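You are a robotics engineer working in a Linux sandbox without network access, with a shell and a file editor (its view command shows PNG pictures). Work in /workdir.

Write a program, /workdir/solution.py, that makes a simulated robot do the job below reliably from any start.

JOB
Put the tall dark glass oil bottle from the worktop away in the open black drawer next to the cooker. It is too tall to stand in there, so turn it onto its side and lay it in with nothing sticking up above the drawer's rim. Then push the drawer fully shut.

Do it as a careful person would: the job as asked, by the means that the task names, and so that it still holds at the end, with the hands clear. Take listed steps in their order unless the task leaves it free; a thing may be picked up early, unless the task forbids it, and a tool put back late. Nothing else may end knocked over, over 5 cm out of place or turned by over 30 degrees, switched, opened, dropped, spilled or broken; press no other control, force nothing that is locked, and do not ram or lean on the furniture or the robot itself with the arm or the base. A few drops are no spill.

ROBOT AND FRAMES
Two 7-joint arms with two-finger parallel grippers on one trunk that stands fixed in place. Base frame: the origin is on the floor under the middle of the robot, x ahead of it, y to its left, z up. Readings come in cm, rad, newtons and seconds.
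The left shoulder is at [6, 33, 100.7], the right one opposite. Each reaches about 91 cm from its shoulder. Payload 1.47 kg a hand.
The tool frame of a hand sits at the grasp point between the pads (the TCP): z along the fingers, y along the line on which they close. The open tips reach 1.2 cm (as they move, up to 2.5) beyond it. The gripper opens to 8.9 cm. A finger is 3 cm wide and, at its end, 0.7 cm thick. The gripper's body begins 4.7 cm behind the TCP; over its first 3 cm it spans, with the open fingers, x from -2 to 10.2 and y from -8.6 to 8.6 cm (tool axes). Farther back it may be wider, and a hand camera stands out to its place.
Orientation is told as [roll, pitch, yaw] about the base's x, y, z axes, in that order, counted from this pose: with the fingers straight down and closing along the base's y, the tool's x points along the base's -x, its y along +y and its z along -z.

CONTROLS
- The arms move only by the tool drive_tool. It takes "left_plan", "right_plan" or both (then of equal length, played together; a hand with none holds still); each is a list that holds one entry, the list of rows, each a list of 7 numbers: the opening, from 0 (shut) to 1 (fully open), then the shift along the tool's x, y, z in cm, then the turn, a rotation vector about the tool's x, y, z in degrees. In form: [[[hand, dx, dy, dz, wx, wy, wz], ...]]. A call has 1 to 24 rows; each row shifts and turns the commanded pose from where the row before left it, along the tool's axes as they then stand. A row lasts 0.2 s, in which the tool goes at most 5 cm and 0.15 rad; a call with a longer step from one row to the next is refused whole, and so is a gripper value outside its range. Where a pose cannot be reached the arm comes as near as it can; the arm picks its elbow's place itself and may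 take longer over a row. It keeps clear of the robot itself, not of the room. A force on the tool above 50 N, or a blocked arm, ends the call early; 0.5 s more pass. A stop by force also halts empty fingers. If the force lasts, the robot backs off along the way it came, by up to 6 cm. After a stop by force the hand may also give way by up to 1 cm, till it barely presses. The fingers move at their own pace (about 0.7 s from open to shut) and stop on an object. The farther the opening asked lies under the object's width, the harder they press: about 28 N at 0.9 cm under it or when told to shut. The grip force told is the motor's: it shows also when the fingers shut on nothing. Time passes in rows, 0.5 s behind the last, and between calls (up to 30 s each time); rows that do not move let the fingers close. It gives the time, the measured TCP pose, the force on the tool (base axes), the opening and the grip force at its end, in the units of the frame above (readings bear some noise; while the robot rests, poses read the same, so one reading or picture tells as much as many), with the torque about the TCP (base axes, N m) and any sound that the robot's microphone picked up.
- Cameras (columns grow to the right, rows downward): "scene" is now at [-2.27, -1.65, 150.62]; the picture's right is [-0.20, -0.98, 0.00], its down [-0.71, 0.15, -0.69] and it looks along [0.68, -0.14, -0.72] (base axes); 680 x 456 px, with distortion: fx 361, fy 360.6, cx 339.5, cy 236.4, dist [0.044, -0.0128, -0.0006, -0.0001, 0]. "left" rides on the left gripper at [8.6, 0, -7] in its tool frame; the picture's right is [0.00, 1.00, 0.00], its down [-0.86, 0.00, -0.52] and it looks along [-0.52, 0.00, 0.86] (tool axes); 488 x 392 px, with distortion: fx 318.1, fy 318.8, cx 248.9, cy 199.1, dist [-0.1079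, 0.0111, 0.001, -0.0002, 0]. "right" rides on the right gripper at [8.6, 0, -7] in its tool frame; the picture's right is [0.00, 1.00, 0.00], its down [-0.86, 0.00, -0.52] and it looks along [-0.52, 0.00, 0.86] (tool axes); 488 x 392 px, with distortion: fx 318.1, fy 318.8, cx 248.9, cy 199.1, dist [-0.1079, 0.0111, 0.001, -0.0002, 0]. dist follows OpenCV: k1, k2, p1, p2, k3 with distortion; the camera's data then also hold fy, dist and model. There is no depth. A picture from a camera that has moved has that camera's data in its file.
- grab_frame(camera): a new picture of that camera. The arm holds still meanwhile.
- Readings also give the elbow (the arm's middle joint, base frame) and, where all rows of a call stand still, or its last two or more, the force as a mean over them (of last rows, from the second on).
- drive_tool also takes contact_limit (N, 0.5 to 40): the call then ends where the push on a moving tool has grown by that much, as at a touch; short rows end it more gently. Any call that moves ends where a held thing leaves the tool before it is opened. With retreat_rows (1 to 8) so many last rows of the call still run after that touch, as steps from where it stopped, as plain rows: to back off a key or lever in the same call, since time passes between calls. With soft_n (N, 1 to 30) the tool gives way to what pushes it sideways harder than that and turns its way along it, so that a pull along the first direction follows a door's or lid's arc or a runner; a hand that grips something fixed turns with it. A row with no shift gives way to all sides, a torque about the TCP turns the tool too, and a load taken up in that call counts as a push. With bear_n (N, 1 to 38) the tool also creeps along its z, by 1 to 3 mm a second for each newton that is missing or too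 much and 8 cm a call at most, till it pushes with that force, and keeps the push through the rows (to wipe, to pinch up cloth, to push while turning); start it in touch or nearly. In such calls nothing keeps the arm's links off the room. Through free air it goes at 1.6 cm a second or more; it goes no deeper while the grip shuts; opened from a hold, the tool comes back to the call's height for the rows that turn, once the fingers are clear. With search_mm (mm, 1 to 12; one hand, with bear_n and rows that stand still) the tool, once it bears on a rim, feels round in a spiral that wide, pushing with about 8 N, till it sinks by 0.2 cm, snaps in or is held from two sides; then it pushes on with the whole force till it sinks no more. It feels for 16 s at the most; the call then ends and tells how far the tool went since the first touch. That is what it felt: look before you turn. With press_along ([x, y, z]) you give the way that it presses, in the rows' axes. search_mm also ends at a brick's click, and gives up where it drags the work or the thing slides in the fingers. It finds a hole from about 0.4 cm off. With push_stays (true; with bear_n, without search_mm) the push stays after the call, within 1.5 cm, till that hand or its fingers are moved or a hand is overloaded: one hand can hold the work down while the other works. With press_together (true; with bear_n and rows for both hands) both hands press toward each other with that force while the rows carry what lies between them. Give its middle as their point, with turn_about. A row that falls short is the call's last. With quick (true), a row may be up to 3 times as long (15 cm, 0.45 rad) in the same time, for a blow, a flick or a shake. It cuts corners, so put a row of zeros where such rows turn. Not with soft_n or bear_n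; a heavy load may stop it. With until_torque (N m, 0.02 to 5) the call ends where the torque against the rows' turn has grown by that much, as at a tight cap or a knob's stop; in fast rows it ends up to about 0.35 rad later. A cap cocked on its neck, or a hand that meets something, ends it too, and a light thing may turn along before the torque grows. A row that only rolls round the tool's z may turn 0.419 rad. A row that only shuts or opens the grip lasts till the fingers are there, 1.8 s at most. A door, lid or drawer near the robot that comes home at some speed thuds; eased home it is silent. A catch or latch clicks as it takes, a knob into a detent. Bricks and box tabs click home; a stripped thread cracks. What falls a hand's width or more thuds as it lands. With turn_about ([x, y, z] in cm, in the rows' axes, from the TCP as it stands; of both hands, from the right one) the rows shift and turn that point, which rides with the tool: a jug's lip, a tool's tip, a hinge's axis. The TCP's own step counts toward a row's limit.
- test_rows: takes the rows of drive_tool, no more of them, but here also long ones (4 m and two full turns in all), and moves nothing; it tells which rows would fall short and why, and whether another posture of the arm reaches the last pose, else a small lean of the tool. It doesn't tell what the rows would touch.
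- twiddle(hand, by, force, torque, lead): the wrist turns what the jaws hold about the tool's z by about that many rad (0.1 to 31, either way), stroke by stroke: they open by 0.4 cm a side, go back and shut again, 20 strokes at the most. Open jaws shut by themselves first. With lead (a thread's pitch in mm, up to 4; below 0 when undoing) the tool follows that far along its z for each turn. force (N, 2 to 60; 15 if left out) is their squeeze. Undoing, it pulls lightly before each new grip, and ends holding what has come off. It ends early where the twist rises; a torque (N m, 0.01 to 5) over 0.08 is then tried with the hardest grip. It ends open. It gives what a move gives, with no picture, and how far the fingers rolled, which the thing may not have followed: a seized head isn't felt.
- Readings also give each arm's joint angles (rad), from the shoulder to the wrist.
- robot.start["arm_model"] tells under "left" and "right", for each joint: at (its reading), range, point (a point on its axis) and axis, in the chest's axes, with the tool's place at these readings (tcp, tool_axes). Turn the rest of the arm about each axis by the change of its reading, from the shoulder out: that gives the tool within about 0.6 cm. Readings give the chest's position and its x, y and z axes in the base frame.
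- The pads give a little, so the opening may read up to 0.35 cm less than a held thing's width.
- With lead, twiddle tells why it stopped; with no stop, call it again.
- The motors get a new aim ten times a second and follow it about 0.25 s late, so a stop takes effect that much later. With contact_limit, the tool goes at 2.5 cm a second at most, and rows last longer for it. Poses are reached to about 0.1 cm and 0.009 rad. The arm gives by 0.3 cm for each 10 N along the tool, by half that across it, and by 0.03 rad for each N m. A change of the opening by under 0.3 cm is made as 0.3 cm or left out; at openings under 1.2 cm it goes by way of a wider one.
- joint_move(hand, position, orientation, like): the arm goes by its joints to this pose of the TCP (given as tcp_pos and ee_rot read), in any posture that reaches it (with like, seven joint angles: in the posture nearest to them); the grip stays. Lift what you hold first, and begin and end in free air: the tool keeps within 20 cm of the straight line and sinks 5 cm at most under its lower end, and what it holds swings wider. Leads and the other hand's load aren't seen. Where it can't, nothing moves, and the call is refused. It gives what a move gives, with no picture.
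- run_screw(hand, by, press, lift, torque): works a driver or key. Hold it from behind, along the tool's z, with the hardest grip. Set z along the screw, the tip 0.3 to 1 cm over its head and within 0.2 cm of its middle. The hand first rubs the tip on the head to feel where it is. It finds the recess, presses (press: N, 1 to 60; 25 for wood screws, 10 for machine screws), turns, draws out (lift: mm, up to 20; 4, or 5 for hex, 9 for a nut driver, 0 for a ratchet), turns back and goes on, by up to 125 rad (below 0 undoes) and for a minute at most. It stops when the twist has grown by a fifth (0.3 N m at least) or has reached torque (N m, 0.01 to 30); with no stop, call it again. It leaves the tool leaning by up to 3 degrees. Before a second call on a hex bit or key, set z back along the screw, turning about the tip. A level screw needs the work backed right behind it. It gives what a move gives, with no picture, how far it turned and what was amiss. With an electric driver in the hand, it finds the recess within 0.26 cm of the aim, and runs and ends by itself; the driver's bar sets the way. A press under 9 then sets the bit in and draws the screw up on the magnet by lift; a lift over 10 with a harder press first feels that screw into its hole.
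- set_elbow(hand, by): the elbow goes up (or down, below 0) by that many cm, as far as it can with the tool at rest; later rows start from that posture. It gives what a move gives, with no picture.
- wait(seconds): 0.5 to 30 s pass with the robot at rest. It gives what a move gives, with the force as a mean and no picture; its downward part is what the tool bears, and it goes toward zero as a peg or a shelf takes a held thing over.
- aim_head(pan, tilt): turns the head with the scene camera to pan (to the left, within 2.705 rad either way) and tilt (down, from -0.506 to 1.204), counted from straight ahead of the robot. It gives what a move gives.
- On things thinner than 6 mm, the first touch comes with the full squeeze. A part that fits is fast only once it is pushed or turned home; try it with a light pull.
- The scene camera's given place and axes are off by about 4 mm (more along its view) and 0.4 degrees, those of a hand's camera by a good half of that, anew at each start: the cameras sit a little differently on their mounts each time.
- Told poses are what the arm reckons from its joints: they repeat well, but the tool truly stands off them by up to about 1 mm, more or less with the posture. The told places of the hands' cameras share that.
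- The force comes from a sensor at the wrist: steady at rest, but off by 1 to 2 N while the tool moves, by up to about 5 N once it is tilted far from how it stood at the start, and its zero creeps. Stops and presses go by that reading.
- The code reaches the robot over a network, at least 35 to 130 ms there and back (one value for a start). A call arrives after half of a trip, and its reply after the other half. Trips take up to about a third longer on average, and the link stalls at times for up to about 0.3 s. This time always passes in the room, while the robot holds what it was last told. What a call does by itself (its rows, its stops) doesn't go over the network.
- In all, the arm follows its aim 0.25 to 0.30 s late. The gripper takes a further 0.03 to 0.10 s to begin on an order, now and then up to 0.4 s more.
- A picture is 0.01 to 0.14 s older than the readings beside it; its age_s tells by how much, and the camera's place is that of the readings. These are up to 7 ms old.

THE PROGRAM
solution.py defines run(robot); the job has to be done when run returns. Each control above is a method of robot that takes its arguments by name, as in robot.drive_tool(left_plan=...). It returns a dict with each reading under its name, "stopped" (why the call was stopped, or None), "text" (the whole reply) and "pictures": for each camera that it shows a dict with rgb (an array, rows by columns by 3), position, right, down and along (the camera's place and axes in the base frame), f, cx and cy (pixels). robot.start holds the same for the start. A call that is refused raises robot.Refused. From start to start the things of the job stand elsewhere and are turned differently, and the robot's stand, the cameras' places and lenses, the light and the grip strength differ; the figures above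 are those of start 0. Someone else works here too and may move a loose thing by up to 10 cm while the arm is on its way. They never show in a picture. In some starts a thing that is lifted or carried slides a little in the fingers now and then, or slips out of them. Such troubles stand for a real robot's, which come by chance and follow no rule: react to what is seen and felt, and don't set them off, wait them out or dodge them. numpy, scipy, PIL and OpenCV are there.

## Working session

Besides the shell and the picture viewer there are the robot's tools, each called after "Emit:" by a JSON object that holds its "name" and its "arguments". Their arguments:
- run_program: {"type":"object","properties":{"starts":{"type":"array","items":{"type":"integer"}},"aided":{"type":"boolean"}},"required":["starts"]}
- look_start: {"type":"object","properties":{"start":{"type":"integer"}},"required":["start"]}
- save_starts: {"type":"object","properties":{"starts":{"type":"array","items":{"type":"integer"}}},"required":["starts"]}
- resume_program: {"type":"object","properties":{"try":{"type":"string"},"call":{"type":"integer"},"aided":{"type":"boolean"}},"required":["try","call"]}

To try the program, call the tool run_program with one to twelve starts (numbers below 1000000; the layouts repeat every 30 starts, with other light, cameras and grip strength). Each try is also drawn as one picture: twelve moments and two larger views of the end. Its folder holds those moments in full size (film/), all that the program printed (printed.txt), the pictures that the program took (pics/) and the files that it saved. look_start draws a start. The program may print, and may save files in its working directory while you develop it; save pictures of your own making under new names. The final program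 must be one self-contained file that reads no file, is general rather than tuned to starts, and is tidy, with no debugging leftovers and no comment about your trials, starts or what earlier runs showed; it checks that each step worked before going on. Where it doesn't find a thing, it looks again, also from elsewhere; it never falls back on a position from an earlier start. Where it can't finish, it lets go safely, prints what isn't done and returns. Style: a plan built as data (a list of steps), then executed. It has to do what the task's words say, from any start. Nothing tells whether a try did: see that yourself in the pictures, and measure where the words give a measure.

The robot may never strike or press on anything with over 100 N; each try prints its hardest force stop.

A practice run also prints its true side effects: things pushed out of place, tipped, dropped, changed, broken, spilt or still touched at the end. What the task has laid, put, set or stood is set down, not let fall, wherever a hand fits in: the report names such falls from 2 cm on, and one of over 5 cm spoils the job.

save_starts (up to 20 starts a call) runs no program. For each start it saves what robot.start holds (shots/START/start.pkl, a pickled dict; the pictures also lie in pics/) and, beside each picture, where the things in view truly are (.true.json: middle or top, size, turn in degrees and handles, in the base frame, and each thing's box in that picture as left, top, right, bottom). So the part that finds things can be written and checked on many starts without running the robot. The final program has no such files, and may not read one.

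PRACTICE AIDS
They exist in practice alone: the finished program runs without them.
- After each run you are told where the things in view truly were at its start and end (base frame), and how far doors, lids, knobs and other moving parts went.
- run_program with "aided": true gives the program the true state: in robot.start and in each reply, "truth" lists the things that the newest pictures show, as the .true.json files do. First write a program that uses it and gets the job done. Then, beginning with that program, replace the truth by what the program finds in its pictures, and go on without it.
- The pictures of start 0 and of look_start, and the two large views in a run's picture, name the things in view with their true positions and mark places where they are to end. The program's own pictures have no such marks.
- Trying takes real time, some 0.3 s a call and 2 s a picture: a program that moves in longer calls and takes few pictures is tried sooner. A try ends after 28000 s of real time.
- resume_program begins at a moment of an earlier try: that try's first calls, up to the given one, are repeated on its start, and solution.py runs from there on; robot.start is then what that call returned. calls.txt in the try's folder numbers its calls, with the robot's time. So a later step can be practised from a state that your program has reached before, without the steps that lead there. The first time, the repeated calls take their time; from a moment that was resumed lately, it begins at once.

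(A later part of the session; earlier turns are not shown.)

Emit:
{"name": "run_program", "arguments": {"starts": [22,3,5,7,9,8], "aided": true}}

```text
start 22: the program ran to its end; ended at 20 s after 24 calls; force stops 0; side effects: none; picture: runs/004_start22/film.png
truly, at the start (base frame, cm): olive oil bottle middle [94.3, -18.9, 105.8], turned 37.0 degrees; left cabinet middle drawer middle [61.1, -2.8, 50.5], slid to 40.0 (shut 0.0, open 42.0)
truly, at the end (base frame, cm): olive oil bottle middle [94.3, -18.9, 105.8], turned 37.0 degrees; left cabinet middle drawer middle [61.1, -2.8, 50.5], slid to 40.0 (shut 0.0, open 42.0); lid middle [94.3, -18.9, 119.5], turned 37.0 degrees; left cabinet top drawer middle [90.6, -32.3, 76.4], slid to 0.0 (shut 0.0, open 42.0); pan grate middle [58.3, -54.4, 93.0], turned -135.0 degrees; front left knob middle [49.4, -35.4, 82.1], turned to 0.0 degrees (shut 0.0, open 160.0)
truly, parts that move: left cabinet middle drawer slides from 0 (shut) to 420 (open) mm: 400 at the start, 400 to 400 on the way, 400 at the end; back left knob turns from 0 (shut) to 160 (open) degrees: 0 at the start, 0 to 0 on the way, 0 at the end; front left knob turns from 0 (shut) to 160 (open) degrees: 0 at the start, 0 to 0 on the way, 0 at the end; oven dial turns from 0 (shut) to 260 (open) degrees: 0 at the start, 0 to 0 on the way, 0 at the end; left cabinet top drawer slides from 0 (shut) to 420 (open) mm: 0 at the start, 0 to 0 on the way, 0 at the end
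-1.54 -0.8   1.84] el=[34.68, -36.89, 107.59] F=[-0.2, 0.2, 0.3] T=[-0.04, 0.03, -0.03] w=8.89 ff=0.1 stop=None pics=[]
      err [ 9.11  5.07 -2.64] [-0.08  0.02  0.03]
[15] grab_frame right taken
   truth in [94.3, -18.9, 105.8] 37.0 0 in hand [ 1.97  0.16 10.26]
[16] drive_tool grip t=15.9 p=[85.2, -23.95, 106.56] rot=[-0.004, 1.31, -2.622] q=[-0.06  1.18 -0.43  0.43 -1.54 -0.8   1.84] el=[34.68, -36.89, 107.59] F=[0.1, 0.2, 0.3] T=[-0.04, 0.04, -0.02] w=0.0 ff=22.7 stop=None pics=[]
[17] grab_frame right taken
   truth grip [94.3, -18.9, 105.8] 37.0 0 in hand [ 1.95  0.18 10.25]
[18] drive_tool lift t=16.8 p=[85.25, -23.86, 106.54] rot=[-0.005, 1.309, -2.622] q=[-0.05  1.16 -0.43  0.47 -1.54 -0.79  1.81] el=[34.61, -36.7, 108.09] F=[0.0, 0.3, 0.5] T=[-0.06, 0.06, -0.03] w=0.0 ff=22.8 stop=None pics=[]
      err [9.05 4.96 2.36] [ 0.02 -0.06 -0.06]
[19] grab_frame right taken
   truth lift [94.3, -18.9, 105.8] 37.0 0 in hand [ 1.96  0.24 10.16]
[20] grab_frame scene taken
   truth lift [94.3, -18.9, 105.8] 37.0 0 in hand [ 1.96  0.24 10.16]
TROUBLE time_s: 16.8
left_tcp_pos: [28.02, 31.98, 130.01]
left_ee_rot: [0.0, 0.0, 0.004]
left_force: [0.0, -0.1, -0.1]
left_torque: [0.02, 0.0, 0.0]
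left_gripper_width: 8.89
left_finger_force: 0.1
left_joint angles: [0.625, -0.536, -0.255, 1.463, -0.161, 2.194, -2.827]
left_elbow: [-1.79, 40.31, 128.49]
right_tcp_pos: [85.25, -23.86, 106.54]
right_ee_rot: [-0.005, 1.309, -2.622]
right_force: [0.0, 0.3, 0.5]
right_torque: [-0.06, 0.06, -0.03]
right_gripper_width: 0.0
right_finger_force: 22.8
right_joint angles: [-0.052, 1.157, -0.426, 0.468, -1.536, -0.792, 1.813]
right_elbow: [34.61, -36.7, 108.09]
right hand out of reach, approached as far as the arm can: row 1 (row 1: the arm is stretched; short by 1.3 cm and 0.0 rad)
right joints allow a turn about the tool's z of: [1.396, -4.887]
chest position: [-0.01, -0.01, 100.72]
chest axes: [[1.0, 0.0, 0.0], [0.0, 1.0, 0.0], [0.0, 0.0, 1.0]]
head pan, tilt: [-0.051, 0.723]
[21] wait  t=19.2 p=[85.25, -23.86, 106.56] rot=[-0.004, 1.309, -2.622] q=[-0.05  1.16 -0.43  0.47 -1.54 -0.79  1.81] el=[34.61, -36.7, 108.09] F=[0.1, 0.4, 0.6] T=[-0.07, 0.08, -0.04] w=0.0 ff=22.9 stop=None pics=[]
[22] grab_frame right taken
   truth lost [94.3, -18.9, 105.8] 37.0 0 in hand [ 1.94  0.23 10.16]
[23] grab_frame scene taken
   truth lost [94.3, -18.9, 105.8] 37.0 0 in hand [ 1.94  0.23 10.16]
[24] grab_frame left taken
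   truth lost [94.3, -18.9, 105.8] 37.0 0 in hand [ 1.94  0.23 10.16]

start 3: the program ran to its end; ended at 22 s after 24 calls; force stops 0; side effects: none; picture: runs/004_start3/film.png
truly, at the start (base frame, cm): olive oil bottle middle [85.5, -11.5, 105.8], turned 75.0 degrees; left cabinet middle drawer middle [64.6, 7.8, 50.5], slid to 40.0 (shut 0.0, open 42.0); pan grate middle [34.9, -70.7, 93.0], turned -135.0 degrees
truly, at the end (base frame, cm): olive oil bottle middle [85.5, -11.5, 105.8], turned 75.0 degrees; left cabinet middle drawer middle [64.6, 7.8, 50.5], slid to 40.0 (shut 0.0, open 42.0); lid middle [85.5, -11.5, 119.5], turned 75.0 degrees; left cabinet top drawer middle [94.2, -21.7, 76.4], slid to 0.0 (shut 0.0, open 42.0); front left knob middle [52.9, -24.8, 82.1], turned to 0.0 degrees (shut 0.0, open 160.0); pan grate middle [61.8, -43.8, 93.0], turned -135.0 degrees
truly, parts that move: left cabinet middle drawer slides from 0 (shut) to 420 (open) mm: 400 at the start, 400 to 400 on the way, 400 at the end; back left knob turns from 0 (shut) to 160 (open) degrees: 0 at the start, 0 to 0 on the way, 0 at the end; oven dial turns from 0 (shut) to 260 (open) degrees: 0 at the start, 0 to 0 on the way, 0 at the end; front left knob turns from 0 (shut) to 160 (open) degrees: 0 at the start, 0 to 0 on the way, 0 at the end; back right knob turns from 0 (shut) to 160 (open) degrees: 0 at the start, 0 to 0 on the way, 0 at the end; left cabinet top drawer slides from 0 (shut) to 420 (open) mm: 0 at the start, 0 to 0 on the way, 0 at the end
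4 -0.81 -1.68] el=[29.11, -16.0, 108.82] F=[-0.8, -0.9, 0.3] T=[0.07, -0.03, 0.19] w=8.88 ff=0.0 stop=None pics=[]
      err [ 6.64 -1.85 -1.75] [-0.2   0.05 -0.39]
[15] grab_frame right taken
   truth in [85.5, -11.5, 105.8] 75.0 0 in hand [1.93 0.11 6.62]
[16] drive_tool grip t=18.4 p=[78.86, -9.65, 105.65] rot=[-0.014, 1.309, 2.873] q=[-2.47 -1.12  2.92  0.56  2.04 -0.81 -1.68] el=[29.11, -16.0, 108.82] F=[-0.8, -0.8, -0.2] T=[0.05, -0.09, 0.18] w=0.0 ff=22.7 stop=None pics=[]
[17] grab_frame right taken
   truth grip [85.5, -11.5, 105.8] 75.0 0 in hand [1.93 0.11 6.62]
[18] drive_tool lift t=19.4 p=[78.94, -9.68, 105.77] rot=[-0.018, 1.311, 2.871] q=[-2.48 -1.13  2.93  0.54  2.04 -0.82 -1.69] el=[29.32, -16.09, 108.51] F=[-1.0, -0.8, -0.2] T=[0.05, -0.1, 0.19] w=0.0 ff=22.9 stop=None pics=[]
      err [ 6.56 -1.82  3.13] [-0.03  0.13 -0.11]
[19] grab_frame right taken
   truth lift [85.5, -11.5, 105.8] 75.0 0 in hand [1.78 0.12 6.57]
[20] grab_frame scene taken
   truth lift [85.5, -11.5, 105.8] 75.0 0 in hand [1.78 0.12 6.57]
TROUBLE time_s: 19.4
left_tcp_pos: [28.01, 31.96, 129.96]
left_ee_rot: [-0.001, -0.002, 0.002]
left_force: [-0.2, -0.1, 0.2]
left_torque: [0.01, -0.02, 0.0]
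left_gripper_width: 8.88
left_finger_force: 0.0
left_joint angles: [1.038, -0.614, -0.393, 1.454, -0.286, 2.241, -2.609]
left_elbow: [1.18, 45.12, 127.39]
right_tcp_pos: [78.94, -9.68, 105.77]
right_ee_rot: [-0.018, 1.311, 2.871]
right_force: [-1.0, -0.8, -0.2]
right_torque: [0.05, -0.1, 0.19]
right_gripper_width: 0.0
right_finger_force: 22.9
right_joint angles: [-2.477, -1.133, 2.932, 0.536, 2.039, -0.817, -1.693]
right_elbow: [29.32, -16.09, 108.51]
right hand out of reach, approached as far as the arm can: row 1 (row 1: joint 3 at its end (1 is at the shoulder); short by 1.1 cm and 0.0 rad)
right joints allow a turn about the tool's z of: [4.887, -1.396]
chest position: [0.01, 0.0, 100.7]
chest axes: [[1.0, 0.0, 0.0], [0.0, 1.0, 0.0], [0.0, 0.0, 1.0]]
head pan, tilt: [-0.052, 0.723]
[21] wait  t=21.7 p=[78.95, -9.67, 105.75] rot=[-0.016, 1.309, 2.873] q=[-2.49 -1.16  2.96  0.47  2.05 -0.84 -1.74] el=[29.6, -16.2, 107.62] F=[-0.9, -0.8, -0.2] T=[0.04, -0.09, 0.2] w=0.0 ff=22.3 stop=None pics=[]
[22] grab_frame right taken
   truth lost [85.5, -11.5, 105.8] 75.0 0 in hand [1.81 0.13 6.55]
[23] grab_frame scene taken
   truth lost [85.5, -11.5, 105.8] 75.0 0 in hand [1.81 0.13 6.55]
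[24] grab_frame left taken
   truth lost [85.5, -11.5, 105.8] 75.0 0 in hand [1.81 0.13 6.55]

start 5: the program ran to its end; ended at 84 s after 90 calls; force stops 0; side effects: oil was dropped, not set down; olive oil bottle was let fall 31 cm into its place; picture: runs/004_start5/film.png
truly, at the start (base frame, cm): olive oil bottle middle [72.1, -20.5, 105.8], turned -135.0 degrees; left cabinet middle drawer middle [46.9, -9.9, 50.5], slid to 40.0 (shut 0.0, open 42.0); lid middle [72.1, -20.5, 119.5], turned -135.0 degrees
truly, at the end (base frame, cm): olive oil bottle middle [43.4, -9.8, 46.8], turned 3.0 degrees; left cabinet middle drawer middle [47.0, -9.9, 50.5], slid to 39.97 (shut 0.0, open 42.0); front left knob middle [35.3, -42.5, 82.1], turned to 0.0 degrees (shut 0.0, open 160.0); left cabinet top drawer middle [76.5, -39.4, 76.4], slid to 0.0 (shut 0.0, open 42.0)
truly, parts that move: left cabinet middle drawer slides from 0 (shut) to 420 (open) mm: 400 at the start, 399.7 to 400 on the way, 399.7 at the end; front left knob turns from 0 (shut) to 160 (open) degrees: 0 at the start, 0 to 0 on the way, 0 at the end; back left knob turns from 0 (shut) to 160 (open) degrees: 0 at the start, 0 to 0 on the way, 0 at the end; left cabinet top drawer slides from 0 (shut) to 420 (open) mm: 0 at the start, 0 to 0 on the way, 0 at the end
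 12.63]
[79] drive_tool home t=74.4 p=[39.88, -16.44, 69.47] rot=[0.178, -0.431, -1.094] q=[ 3.05 -1.19 -2.11  2.28  1.38 -1.36 -3.07] el=[34.5, -31.01, 109.18] F=[-0.2, 0.4, 0.3] T=[-0.02, -0.01, -0.03] w=0.0 ff=22.8 stop=None pics=[]
[80] drive_tool home t=76.2 p=[40.35, -17.14, 69.24] rot=[0.187, -0.448, -1.096] q=[ 3.06 -1.17 -2.14  2.28  1.36 -1.35 -3.06] el=[34.31, -30.89, 109.5] F=[-0.1, 0.0, 0.5] T=[0.04, 0.02, -0.03] w=0.0 ff=23.2 stop=None pics=[]
[81] drive_tool home t=78.0 p=[40.97, -17.99, 68.96] rot=[0.19, -0.459, -1.089] q=[ 3.05 -1.16 -2.16  2.29  1.34 -1.34 -3.07] el=[34.4, -31.3, 109.6] F=[-0.2, -0.1, 0.4] T=[0.05, 0.0, -0.02] w=0.0 ff=22.9 stop=None pics=[]
[82] drive_tool home t=79.6 p=[41.41, -18.52, 68.75] rot=[0.192, -0.471, -1.082] q=[ 3.05 -1.15 -2.19  2.29  1.33 -1.32 -3.07] el=[34.3, -31.2, 109.9] F=[-0.2, -0.3, 0.5] T=[0.08, -0.01, 0.0] w=0.0 ff=22.8 stop=None pics=[]
[83] drive_tool home t=81.2 p=[41.89, -19.09, 68.57] rot=[0.201, -0.476, -1.079] q=[ 3.05 -1.13 -2.21  2.3   1.31 -1.3  -3.07] el=[34.11, -31.31, 110.3] F=[0.0, -0.1, 0.2] T=[0.04, 0.01, -0.02] w=0.0 ff=23.2 stop=None pics=[]
[84] drive_tool home t=82.9 p=[42.37, -19.76, 68.36] rot=[0.211, -0.492, -1.075] q=[ 3.05 -1.13 -2.23  2.31  1.29 -1.3  -3.06] el=[34.1, -31.4, 110.2] F=[-0.2, 0.3, 0.1] T=[0.0, -0.01, -0.04] w=0.0 ff=22.8 stop=None pics=[]
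      err [ 13.67 -10.5   -3.36] [-15.44   1.01   9.7 ]
as the arm can: row 5 (row 5: joint 1, 7 at its end (1 is at the shoulder); short by 0.3 cm and 0.017 rad)
right joints allow a turn about the tool's z of: [6.283, 0.0]
chest position: [0.01, 0.01, 100.7]
chest axes: [[1.0, 0.0, 0.0], [0.0, 1.0, 0.0], [0.0, 0.0, 1.0]]
head pan, tilt: [-0.051, 0.721]
uvz [ 24.91 -10.25  68.36]
[85] grab_frame scene taken
   truth home [43.4, -9.8, 46.8] 3.0 90 in hand [17.47  2.36 15.94]
[86] grab_frame left taken
   truth home [43.4, -9.8, 46.8] 3.0 90 in hand [17.47  2.36 15.94]
[87] drive_tool away t=83.8 p=[42.06, -19.54, 68.66] rot=[0.206, -0.501, -1.072] q=[ 3.06 -1.13 -2.23  2.31  1.3  -1.31 -3.06] el=[34.09, -31.1, 110.31] F=[-0.2, -0.2, 0.5] T=[0.07, 0.0, -0.01] w=0.0 ff=22.4 stop=None pics=[]
      err [-2.99  6.26  7.34] [-14.87   1.08   9.66]
[88] grab_frame right taken
   truth shut [43.4, -9.8, 46.8] 3.0 90 in hand [17.44  2.57 16.24]
[89] grab_frame scene taken
   truth shut [43.4, -9.8, 46.8] 3.0 90 in hand [17.44  2.57 16.24]
[90] grab_frame left taken
   truth shut [43.4, -9.8, 46.8] 3.0 90 in hand [17.44  2.57 16.24]

start 7: the program ran to its end; ended at 41 s after 39 calls; force stops 0; side effects: oil is still touched; picture: runs/004_start7/film.png
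truly, at the start (base frame, cm): olive oil bottle middle [92.6, -12.9, 105.8], turned 49.0 degrees; left cabinet middle drawer middle [57.5, 0.7, 50.5], slid to 40.0 (shut 0.0, open 42.0)
truly, at the end (base frame, cm): olive oil bottle middle [58.9, -1.3, 56.8], turned -131.0 degrees; left cabinet middle drawer middle [57.5, 0.7, 50.5], slid to 40.0 (shut 0.0, open 42.0); lid middle [49.2, 8.4, 56.6], turned -131.0 degrees; front left knob middle [45.9, -31.9, 82.1], turned to 0.0 degrees (shut 0.0, open 160.0); left cabinet top drawer middle [87.1, -28.8, 76.4], slid to 0.0 (shut 0.0, open 42.0)
truly, parts that move: left cabinet middle drawer slides from 0 (shut) to 420 (open) mm: 400 at the start, 400 to 400 on the way, 400 at the end; back left knob turns from 0 (shut) to 160 (open) degrees: 0 at the start, 0 to 0 on the way, 0 at the end; front left knob turns from 0 (shut) to 160 (open) degrees: 0 at the start, 0 to 0 on the way, 0 at the end; oven dial turns from 0 (shut) to 260 (open) degrees: 0 at the start, 0 to 0 on the way, 0 at the end; left cabinet top drawer slides from 0 (shut) to 420 (open) mm: 0 at the start, 0 to 0 on the way, 0 at the end
.27, -2.2, 64.07] rot=[0.007, -0.26, -0.782] q=[ 0.02  1.21  0.77  1.49 -1.3   0.98 -1.04] el=[34.6, -28.7, 107.59] F=[0.5, 1.0, -6.1] T=[-0.02, 0.07, -0.01] w=6.51 ff=27.8 stop=None pics=[]
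      err [-0.05 -0.13 -0.07] [-0.35  0.2  -0.3 ]
[32] drive_tool down t=38.0 p=[60.25, -2.54, 56.88] rot=[0.012, -0.272, -0.789] q=[ 0.15  1.33  0.58  1.33 -1.25  0.84 -1.05] el=[34.71, -25.62, 103.41] F=[0.3, 0.1, -7.0] T=[0.01, 0.08, -0.03] w=6.51 ff=28.1 stop=stopped in row 7 (right hand): the arm was blocked (forearm on something outside); the commanded pose is now the measured one pics=[]
      err [-1.03  0.21 -6.88] [-0.05  0.88  0.03]
[33] grab_frame right taken
   truth low [58.9, -1.3, 56.7] -131.0 91 in hand [ 1.81 -0.08 -0.32]
[34] grab_frame scene taken
   truth low [58.9, -1.3, 56.7] -131.0 91 in hand [ 1.81 -0.08 -0.32]
[35] grab_frame left taken
   truth low [58.8, -1.3, 56.7] -131.0 91 in hand [ 1.88 -0.15 -0.34]
TROUBLE time_s: 38.0
left_tcp_pos: [27.98, 31.97, 130.01]
left_ee_rot: [0.0, 0.0, -0.002]
left_force: [-0.3, 0.0, 0.4]
left_torque: [0.0, -0.04, 0.01]
left_gripper_width: 8.89
left_finger_force: 0.2
left_joint angles: [1.117, -0.628, -0.414, 1.445, -0.311, 2.26, -2.569]
left_elbow: [1.97, 45.89, 127.21]
right_tcp_pos: [60.25, -2.54, 56.88]
right_ee_rot: [0.012, -0.272, -0.789]
right_force: [0.3, 0.1, -7.0]
right_torque: [0.01, 0.08, -0.03]
right_gripper_width: 6.51
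right_finger_force: 28.1
right_joint angles: [0.155, 1.33, 0.579, 1.332, -1.255, 0.841, -1.049]
right_elbow: [34.71, -25.62, 103.41]
right joints allow a turn about the tool's z of: [5.061, -1.92]
the right forearm leant on something, up to 48 N
chest position: [0.02, -0.02, 100.72]
chest axes: [[1.0, 0.0, -0.0002], [0.0, 1.0, 0.0001], [0.0002, -0.0001, 1.0]]
head pan, tilt: [-0.051, 0.721]
hardest press of base, trunk or arm so far: 47 N
stops so far: 1
stopped in row 7 (right hand): the arm was blocked (forearm on something outside); the commanded pose is now the measured one
[36] wait  t=40.5 p=[60.15, -2.54, 56.84] rot=[0.016, -0.271, -0.789] q=[ 0.15  1.33  0.58  1.34 -1.26  0.84 -1.04] el=[34.69, -25.68, 103.48] F=[0.3, 0.3, -6.6] T=[0.02, 0.12, -0.03] w=6.51 ff=27.8 stop=None pics=[]
[37] grab_frame right taken
   truth lost [58.9, -1.3, 56.8] -131.0 91 in hand [ 1.71 -0.01 -0.43]
[38] grab_frame scene taken
   truth lost [58.9, -1.3, 56.8] -131.0 91 in hand [ 1.71 -0.01 -0.43]
[39] grab_frame left taken
   truth lost [58.9, -1.3, 56.8] -131.0 91 in hand [ 1.71 -0.01 -0.43]

start 9: the program ran to its end; ended at 72 s after 61 calls; force stops 0; side effects: none; picture: runs/004_start9/film.png
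truly, at the start (base frame, cm): olive oil bottle middle [79.1, -32.7, 105.8], turned -6.0 degrees; left cabinet middle drawer middle [64.6, 0.7, 50.5], slid to 40.0 (shut 0.0, open 42.0); front left knob middle [52.9, -31.9, 82.1], turned to 0.0 degrees (shut 0.0, open 160.0); back left knob middle [44.5, -40.3, 82.1], turned to 0.0 degrees (shut 0.0, open 160.0)
truly, at the end (base frame, cm): left cabinet middle drawer middle [92.9, -27.5, 50.5], slid to -0.0 (shut 0.0, open 42.0); front left knob middle [52.9, -31.9, 82.1], turned to 0.0 degrees (shut 0.0, open 160.0); back left knob middle [44.5, -40.3, 82.1], turned to 0.0 degrees (shut 0.0, open 160.0)
truly, parts that move: left cabinet middle drawer slides from 0 (shut) to 420 (open) mm: 400 at the start, -0 to 400 on the way, -0 at the end; front left knob turns from 0 (shut) to 160 (open) degrees: 0 at the start, 0 to 0 on the way, 0 at the end; back left knob turns from 0 (shut) to 160 (open) degrees: 0 at the start, 0 to 0 on the way, 0 at the end; oven dial turns from 0 (shut) to 260 (open) degrees: 0 at the start, 0 to 0 on the way, 0 at the end; left cabinet top drawer slides from 0 (shut) to 420 (open) mm: 0 at the start, 0 to 0 on the way, 0 at the end; right sink unit sink cupboard door turns from 0 (shut) to 94 (open) degrees: 0 at the start, 0 to 0 on the way, 0 at the end
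 as the tool got pics=[]
      err [ 1.86 -1.82  0.06] [-0.03  0.21 -0.01]
[50] drive_tool push t=51.7 p=[50.93, 3.16, 65.89] rot=[-0.004, -0.373, -0.78] q=[-1.79 -1.05  2.51  1.72  0.32  0.58 -1.66] el=[14.99, -6.79, 111.7] F=[-2.0, 1.6, -1.5] T=[0.11, 0.06, 0.02] w=0.0 ff=22.2 stop=None pics=[]
      err [ 0.18 -0.19  0.11] [-0.29 -0.6  -0.22]
[51] drive_tool push t=56.6 p=[58.37, -4.1, 65.23] rot=[0.002, -0.564, -0.789] q=[-1.84 -1.19  2.4   1.68  0.26  0.51 -1.65] el=[17.01, -6.3, 107.98] F=[-1.7, 2.3, 0.2] T=[0.06, -0.04, 0.08] w=0.0 ff=22.6 stop=None pics=[]
      err [-0.18  0.   -0.23] [0.15 0.29 0.15]
[52] drive_tool push t=61.2 p=[65.17, -11.17, 64.9] rot=[-0.005, -0.695, -0.776] q=[-1.95 -1.31  2.33  1.6   0.22  0.43 -1.67] el=[20.39, -7.18, 104.7] F=[-1.4, 2.9, -0.9] T=[0.07, -0.03, 0.08] w=0.0 ff=22.4 stop=None pics=[]
      err [ 0.09 -0.    0.1 ] [ 0.03 -0.28 -0.35]
[53] grab_frame scene taken
   truth push [83.8, -24.9, 46.8] 47.0 90 in hand [-6.01  3.39 28.56]
[54] drive_tool push t=64.8 p=[70.2, -16.31, 65.0] rot=[0.002, -0.696, -0.789] q=[-2.12 -1.35  2.34  1.5   0.2   0.4  -1.75] el=[24.51, -9.9, 103.59] F=[-1.9, 1.9, -1.5] T=[0.08, 0.0, 0.08] w=0.0 ff=22.8 stop=None pics=[]
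      err [0.01 0.19 0.  ] [-0.15 -0.02  0.13]
[55] drive_tool home t=69.3 p=[72.19, -18.1, 65.04] rot=[-0.004, -0.691, -0.789] q=[-2.19 -1.36  2.35  1.44  0.2   0.41 -1.78] el=[26.19, -11.3, 103.09] F=[-0.8, 0.0, 0.3] T=[0.05, -0.05, 0.05] w=0.0 ff=22.5 stop=stopped in row 20 (right hand): the force on the tool changed by as much as was asked; the commanded pose now lies on the row's line, as far along as the tool got pics=[]
      err [ 1.55 -1.56 -0.04] [-0.17 -0.41  0.35]
ition: [-0.01, -0.01, 100.7]
chest axes: [[1.0, 0.0, 0.0], [0.0, 1.0, 0.0], [0.0, 0.0, 1.0]]
head pan, tilt: [-0.049, 0.719]
heard: click
stopped in row 20 (right hand): the force on the tool changed by as much as was asked; the commanded pose now lies on the row's line, as far along as the tool got
uvz [39.8  -8.   65.04]
[56] grab_frame scene taken
   truth home [91.1, -32.1, 46.8] 47.0 90 in hand [-6.3   3.67 28.86]
[57] grab_frame left taken
[58] drive_tool away t=72.0 p=[56.56, -2.69, 75.76] rot=[0.003, -0.714, -0.785] q=[-1.59 -1.07  2.18  1.79  0.15  0.65 -1.58] el=[10.8, -5.9, 112.08] F=[-0.3, -0.3, -0.1] T=[0.04, -0.06, 0.04] w=0.0 ff=22.5 stop=None pics=[]
      err [0.21 0.01 0.24] [ 0.55  0.74 -0.13]
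[59] grab_frame right taken
[60] grab_frame scene taken
[61] grab_frame left taken

start 8: the program ran to its end; ended at 78 s after 61 calls; force stops 0; side effects: none; picture: runs/004_start8/film.png
truly, at the start (base frame, cm): olive oil bottle middle [88.2, -0.7, 105.8], turned -7.0 degrees; left cabinet middle drawer middle [64.6, 7.8, 50.5], slid to 40.0 (shut 0.0, open 42.0); front left knob middle [52.9, -24.8, 82.1], turned to 0.0 degrees (shut 0.0, open 160.0); back left knob middle [44.5, -33.3, 82.1], turned to 0.0 degrees (shut 0.0, open 160.0)
truly, at the end (base frame, cm): left cabinet middle drawer middle [92.9, -20.5, 50.5], slid to -0.0 (shut 0.0, open 42.0); front left knob middle [52.9, -24.8, 82.1], turned to 0.0 degrees (shut 0.0, open 160.0); back left knob middle [44.5, -33.3, 82.1], turned to 0.0 degrees (shut 0.0, open 160.0)
truly, parts that move: left cabinet middle drawer slides from 0 (shut) to 420 (open) mm: 400 at the start, -0 to 400.1 on the way, -0 at the end; front left knob turns from 0 (shut) to 160 (open) degrees: 0 at the start, 0 to 0 on the way, 0 at the end; back left knob turns from 0 (shut) to 160 (open) degrees: 0 at the start, 0 to 0 on the way, 0 at the end; oven dial turns from 0 (shut) to 260 (open) degrees: 0 at the start, 0 to 0 on the way, 0 at the end; back right knob turns from 0 (shut) to 160 (open) degrees: 0 at the start, 0 to 0 on the way, 0 at the end; left cabinet top drawer slides from 0 (shut) to 420 (open) mm: 0 at the start, 0 to 0 on the way, 0 at the end; right sink unit sink cupboard door turns from 0 (shut) to 94 (open) degrees: 0 at the start, 0 to 0 on the way, 0 at the end
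 far along as the tool got pics=[]
      err [ 1.84 -1.79 -0.07] [ 0.01 -0.15 -0.11]
[50] drive_tool push t=57.6 p=[50.91, 10.2, 65.95] rot=[0.002, -0.386, -0.783] q=[-1.55 -1.44  2.09  1.39  0.9   0.95 -1.84] el=[9.98, -3.5, 102.0] F=[-2.7, 1.5, -1.9] T=[0.21, -0.03, 0.07] w=0.0 ff=23.0 stop=None pics=[]
      err [ 0.2  -0.13  0.05] [ 0.01  0.16 -0.18]
[51] drive_tool push t=62.5 p=[58.24, 2.95, 65.26] rot=[0.003, -0.564, -0.791] q=[-1.64 -1.55  2.04  1.38  0.85  0.86 -1.85] el=[12.81, -4.11, 99.01] F=[-2.0, 0.9, 1.0] T=[0.16, -0.16, 0.19] w=0.0 ff=23.2 stop=None pics=[]
      err [-0.05  0.05 -0.26] [0.12 0.33 0.23]
[52] drive_tool push t=67.1 p=[65.2, -4.08, 64.85] rot=[0.0, -0.695, -0.786] q=[-1.78 -1.65  2.    1.32  0.8   0.77 -1.88] el=[16.7, -5.6, 96.3] F=[-3.3, 0.6, -0.3] T=[0.19, -0.12, 0.26] w=0.0 ff=21.7 stop=None pics=[]
      err [0.06 0.01 0.15] [-0.13 -0.13  0.03]
[53] grab_frame scene taken
   truth push [82.4, -18.8, 46.8] -137.0 90 in hand [-5.78  1.77 28.32]
[54] drive_tool push t=70.9 p=[70.13, -9.15, 65.0] rot=[-0.003, -0.695, -0.785] q=[-1.94 -1.66  2.    1.25  0.8   0.72 -1.96] el=[20.81, -7.6, 96.1] F=[-2.5, 0.2, -1.6] T=[0.19, -0.11, 0.26] w=0.0 ff=22.6 stop=None pics=[]
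      err [0.08 0.13 0.  ] [-0.03 -0.22  0.09]
[55] drive_tool home t=75.4 p=[72.17, -10.97, 65.14] rot=[0.0, -0.695, -0.789] q=[-2.01 -1.66  2.    1.19  0.79  0.72 -1.97] el=[22.68, -8.78, 95.9] F=[-3.3, -1.3, 0.6] T=[0.16, -0.18, 0.23] w=0.0 ff=22.8 stop=stopped in row 20 (right hand): the force on the tool changed by as much as was asked; the commanded pose now lies on the row's line, as far along as the tool got pics=[]
      err [ 1.57 -1.59 -0.14] [-0.13 -0.13  0.21]
[-0.01, -0.0, 100.68]
chest axes: [[1.0, 0.0, 0.0001], [0.0, 1.0, 0.0], [-0.0001, 0.0, 1.0]]
head pan, tilt: [-0.051, 0.723]
heard: click
stopped in row 20 (right hand): the force on the tool changed by as much as was asked; the commanded pose now lies on the row's line, as far along as the tool got
uvz [39.77 -7.99 65.14]
[56] grab_frame scene taken
   truth home [89.5, -25.9, 46.8] -137.0 90 in hand [-5.77  1.78 28.69]
[57] grab_frame left taken
[58] drive_tool away t=78.2 p=[56.66, 4.36, 75.87] rot=[-0.001, -0.7, -0.784] q=[-1.49 -1.44  1.9   1.47  0.69  0.98 -1.81] el=[8.68, -3.38, 102.79] F=[-1.1, -2.1, -0.3] T=[0.17, -0.17, 0.24] w=0.0 ff=22.4 stop=None pics=[]
      err [0.11 0.06 0.13] [ 0.11  0.04 -0.04]
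[59] grab_frame right taken
[60] grab_frame scene taken
[61] grab_frame left taken
```

```bash
cd /workdir; cat > dev/show.sh <<'EOF'
#!/bin/bash
grep -E '^\[|^D |^v |MOVED|truth (lift|back|pitch|roll|low|touch|up|check|grip)' $1/printed.txt | grep -v grab_frame | sed -e 's/pics=.*//' -e 's/drive_tool //' -e 's/stop=None//' -e 's/ rot=\[[^]]*\]//' -e 's/ T=\[[^]]*\]//' -e 's/ el=\[[^]]*\]//' | cut -c1-${2:-230} | uniq
EOF
chmod +x dev/show.sh; dev/show.sh runs/004_start5 | head -44; echo; dev/show.sh runs/004_start3 | head -10; echo;  dev/show.sh runs/004_start22 | head -10
```

```text
[1]  t=2.0 p=[32.04, -22.51, 123.55] q=[ 1.25 -0.59 -0.46  1.69 -0.27  1.98 -2.39] F=[-0.1, -0.1, -0.3] w=8.87 ff=0.1  
[2] joint_move ready t=5.0 p=[45.94, -42.1, 117.97] q=[-0.07 -0.89 -0.02  2.7   1.3   0.08 -1.34] F=[-0.1, -2.6, 0.4] w=8.87 ff=0.0  
[3] aim_head  t=6.2 p=[46.01, -42.03, 117.99] q=[-0.07 -0.88 -0.02  2.7   1.3   0.07 -1.34] F=[0.2, -2.9, 0.2] w=8.87 ff=0.1  
[7] view t=8.4 p=[49.27, -24.78, 112.12] q=[-0.27 -0.76  0.55  2.59  2.29  0.17 -1.95] F=[0.2, -2.8, 0.1] w=8.87 ff=0.1  
D 67.32923496520661 dev 34.29814831919406 used 34.29814831919406 wd 44.23345935556681
[10] near13 t=10.4 p=[63.21, -29.3, 107.22] q=[-0.39 -0.02  0.18  2.18  1.66  0.96 -2.1 ] F=[0.2, -2.9, -0.4] w=8.87 ff=0.0  
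[12] near7 t=12.2 p=[67.26, -25.42, 105.63] q=[-0.32  0.11  0.24  2.07  1.75  0.84 -2.16] F=[0.5, -3.1, -0.6] w=8.87 ff=0.0  
[14] in t=14.1 p=[72.18, -20.46, 103.94] q=[-0.23  0.29  0.28  1.89  1.8   0.7  -2.2 ] F=[-0.3, -2.7, 0.0] w=8.87 ff=0.1  
[16] grip t=16.8 p=[72.17, -20.47, 103.93] q=[-0.23  0.29  0.28  1.89  1.79  0.7  -2.19] F=[-0.2, -4.2, 0.3] w=6.12 ff=27.7  
   truth grip [72.1, -20.5, 105.8] -135.0 0 in hand [ 1.79 -0.03 -0.56]
[18] lift t=18.2 p=[72.13, -20.48, 108.81] q=[-0.22  0.22  0.28  1.86  1.7   0.69 -2.04] F=[0.0, -2.9, -8.2] w=6.12 ff=27.8  
   truth lift [72.1, -20.5, 110.7] -135.0 0 in hand [ 1.82 -0.01 -0.53]
[21] back t=21.4 p=[41.81, -10.56, 110.01] q=[ 0.1  -0.83  0.57  2.68  2.32  0.21 -1.95] F=[-0.1, -2.8, -7.8] w=6.12 ff=28.0  
   truth back [41.8, -10.6, 111.9] -147.0 0 in hand [ 1.82  0.03 -0.52]
[25] pitch t=24.8 p=[42.7, -11.1, 95.1] q=[ 2.86 -0.71 -1.84  1.66  2.44 -1.33 -2.56] F=[0.4, -0.4, -7.6] w=6.12 ff=28.1  
   truth pitch [44.2, -10.0, 95.7] -146.0 74 in hand [ 1.86 -0.12 -0.59]
[27] roll t=27.2 p=[43.49, -12.08, 88.44] q=[ 2.87 -1.23 -1.53  1.8   1.86 -1.66 -3.06] F=[-0.4, 0.0, -7.8] w=6.16 ff=27.9  
   truth roll [43.7, -10.3, 88.2] -117.0 81 in hand [ 1.81 -0.02  0.02]
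v -1.0 48.88166259801971
[31] down t=28.3 p=[43.4, -12.08, 88.07] q=[ 2.87 -1.23 -1.54  1.81  1.85 -1.65 -3.06] F=[-0.1, 0.0, -7.7] w=6.16 ff=28.4  
[32] down t=29.1 p=[43.4, -12.11, 87.04] q=[ 2.87 -1.26 -1.54  1.84  1.81 -1.66 -3.06] F=[-0.3, -0.1, -7.9] w=6.16 ff=27.5  
   truth low [43.6, -10.3, 86.8] -119.0 81 in hand [ 1.84  0.02 -0.  ]
[36] touch t=31.3 p=[43.33, -12.08, 85.14] q=[ 2.87 -1.29 -1.56  1.87  1.77 -1.64 -3.06] F=[-0.4, -0.2, -7.6] w=6.16 ff=27.6  
[37] touch t=33.1 p=[43.28, -12.07, 83.61] q=[ 2.87 -1.33 -1.57  1.89  1.73 -1.64 -3.06] F=[-0.3, -0.3, -7.8] w=6.16 ff=28.1  
[38] touch t=34.8 p=[43.4, -12.22, 82.56] q=[ 2.87 -1.36 -1.58  1.9   1.69 -1.64 -3.06] F=[0.1, 0.0, -7.9] w=6.16 ff=27.3  
[39] touch t=36.4 p=[43.3, -12.21, 81.37] q=[ 2.87 -1.38 -1.59  1.92  1.66 -1.64 -3.06] F=[-0.2, 0.1, -8.1] w=6.16 ff=27.5  
[40] touch t=38.0 p=[43.26, -12.23, 80.41] q=[ 2.87 -1.41 -1.6   1.93  1.63 -1.65 -3.06] F=[0.1, 0.1, -7.6] w=6.16 ff=28.1  
[41] touch t=39.4 p=[43.17, -12.24, 79.45] q=[ 2.87 -1.44 -1.6   1.94  1.59 -1.65 -3.06] F=[-0.3, 0.3, -7.7] w=6.16 ff=28.5  
   truth touch [43.2, -10.5, 78.6] -126.0 82 in hand [ 1.85 -0.03  0.58]
[43] grip t=40.5 p=[43.11, -12.21, 79.54] q=[ 2.87 -1.44 -1.6   1.95  1.59 -1.65 -3.06] F=[-0.3, 0.3, -0.1] w=7.71 ff=0.0  
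[44]  t=42.1 p=[42.29, -11.17, 85.66] q=[ 2.89 -1.28 -1.55  1.91  1.75 -1.66 -3.06] F=[-0.2, -0.1, 0.3] w=7.71 ff=0.0  
   truth up [43.4, -9.8, 46.8] 3.0 90 in hand [ 7.16 -3.02 38.12]
[46]  t=43.4 p=[39.05, -7.69, 79.96] q=[ 3.03 -1.22 -1.73  1.95  1.77 -1.47 -2.93] F=[-0.3, -0.2, 0.3] w=7.71 ff=0.0  
   truth check [43.4, -9.8, 46.8] 3.0 90 in hand [ 2.94  0.76 33.37]
[50] over t=45.2 p=[36.58, -6.22, 79.64] q=[ 3.06 -1.41 -1.61  2.    1.64 -1.65 -2.93] F=[-0.2, -0.1, 0.3] w=0.0 ff=22.3  
[51] front t=46.0 p=[36.37, -6.21, 79.42] q=[ 3.06 -1.41 -1.62  2.01  1.63 -1.65 -2.93] F=[-0.5, -0.1, 0.2] w=0.0 ff=22.7  
[54] meet t=47.3 p=[35.86, -6.18, 78.56] q=[ 3.06 -1.44 -1.62  2.04  1.6  -1.65 -2.95] F=[-0.2, 0.0, 0.0] w=0.0 ff=22.8  
[55] meet t=48.5 p=[35.41, -6.2, 77.77] q=[ 3.06 -1.45 -1.64  2.05  1.59 -1.64 -2.97] F=[-0.6, 0.1, 0.2] w=0.0 ff=23.2  
[56] meet t=49.5 p=[35.2, -6.17, 77.34] q=[ 3.06 -1.47 -1.63  2.06  1.57 -1.65 -2.97] F=[-0.3, 0.4, 0.2] w=0.0 ff=23.0  
[57] meet t=50.5 p=[34.86, -6.16, 76.87] q=[ 3.06 -1.48 -1.64  2.08  1.56 -1.64 -2.99] F=[0.0, 0.2, 0.0] w=0.0 ff=22.6  
[58] meet t=51.6 p=[34.66, -6.23, 76.47] q=[ 3.06 -1.49 -1.64  2.09  1.54 -1.65 -2.99] F=[0.0, 0.0, 0.0] w=0.0 ff=22.8  
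[59] meet t=52.6 p=[34.47, -6.22, 76.07] q=[ 3.06 -1.5  -1.66  2.09  1.54 -1.65 -3.01] F=[-0.2, 0.0, 0.1] w=0.0 ff=23.1  
[60] push t=53.8 p=[34.41, -6.56, 75.13] q=[ 3.06 -1.51 -1.67  2.1   1.51 -1.65 -3.05] F=[-0.3, 0.1, 0.5] w=0.0 ff=22.3  
[61] push t=55.0 p=[34.67, -7.29, 74.32] q=[ 3.06 -1.5  -1.71  2.12  1.5  -1.63 -3.06] F=[-0.7, -0.2, 0.2] w=0.0 ff=22.5  

[1]  t=1.8 p=[28.17, -52.29, 129.84] q=[-0.8  -0.3   0.06  1.33  0.02  2.11  2.4 ] F=[0.5, -0.3, 0.5] w=8.88 ff=0.0  
[2] joint_move ready t=6.9 p=[46.02, -41.96, 117.99] q=[-0.07 -0.89 -0.02  2.7   1.29  0.08 -1.32] F=[-1.4, -0.9, -0.7] w=8.88 ff=0.1  
[3] aim_head  t=8.2 p=[46.03, -41.97, 117.99] q=[-0.07 -0.89 -0.02  2.7   1.29  0.08 -1.32] F=[-1.6, -0.9, -0.7] w=8.88 ff=0.0  
[7] view t=11.6 p=[63.13, -17.58, 112.16] q=[-0.82 -0.22  1.08  2.05  2.71  0.14 -2.53] F=[-1.3, -0.4, -0.6] w=8.88 ff=0.0  
D 82.40175530290603 dev -30.13529263159719 used -30.13529263159719 wd 58.24494195584661
[10] near13 t=13.4 p=[73.32, -8.44, 107.17] q=[-1.98 -1.09  1.91  1.    3.08 -0.56 -2.02] F=[-1.0, -0.7, 0.3] w=8.88 ff=0.0  
[12] near7 t=15.9 p=[78.85, -9.63, 105.71] q=[-2.47 -1.12  2.92  0.56  2.04 -0.81 -1.68] F=[-1.0, -0.5, -0.2] w=8.88 ff=0.1  
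[14] in t=16.9 p=[78.86, -9.65, 105.65] q=[-2.47 -1.12  2.92  0.56  2.04 -0.81 -1.68] F=[-0.8, -0.9, 0.3] w=8.88 ff=0.0  
[16] grip t=18.4 p=[78.86, -9.65, 105.65] q=[-2.47 -1.12  2.92  0.56  2.04 -0.81 -1.68] F=[-0.8, -0.8, -0.2] w=0.0 ff=22.7  
   truth grip [85.5, -11.5, 105.8] 75.0 0 in hand [1.93 0.11 6.62]

[1]  t=1.8 p=[34.1, -19.19, 126.72] q=[ 1.36 -0.42 -0.55  1.46 -0.24  2.03 -2.41] F=[0.0, 0.1, -0.1] w=8.89 ff=0.1  
[2] joint_move ready t=5.1 p=[45.95, -42.03, 118.02] q=[-0.07 -0.89 -0.02  2.7   1.3   0.08 -1.34] F=[0.1, 0.2, 0.2] w=8.89 ff=0.0  
[3] aim_head  t=6.3 p=[45.98, -42.0, 118.03] q=[-0.07 -0.89 -0.02  2.7   1.3   0.09 -1.34] F=[0.2, 0.4, 0.1] w=8.89 ff=0.1  
[7] view t=10.3 p=[71.55, -22.61, 111.96] q=[ 0.86  0.24 -0.85  2.13 -0.35 -0.5   0.45] F=[0.1, -0.5, 0.1] w=8.89 ff=0.1  
D 89.47994797159863 dev 27.92221466221195 used 20.94166099665896 wd 64.1573926198269
[10] near13 t=12.3 p=[83.32, -25.16, 107.35] q=[ 0.01  0.93 -0.41  0.95 -1.36 -0.83  1.46] F=[0.2, 0.7, 1.3] w=8.89 ff=0.1  
[12] near7 t=13.4 p=[85.16, -24.02, 106.52] q=[-0.06  1.17 -0.43  0.44 -1.54 -0.8   1.83] F=[-0.1, -0.2, 0.6] w=8.89 ff=0.0  
[14] in t=14.4 p=[85.19, -23.97, 106.54] q=[-0.06  1.18 -0.43  0.43 -1.54 -0.8   1.84] F=[-0.2, 0.2, 0.3] w=8.89 ff=0.1  
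[16] grip t=15.9 p=[85.2, -23.95, 106.56] q=[-0.06  1.18 -0.43  0.43 -1.54 -0.8   1.84] F=[0.1, 0.2, 0.3] w=0.0 ff=22.7  
   truth grip [94.3, -18.9, 105.8] 37.0 0 in hand [ 1.95  0.18 10.25]
```

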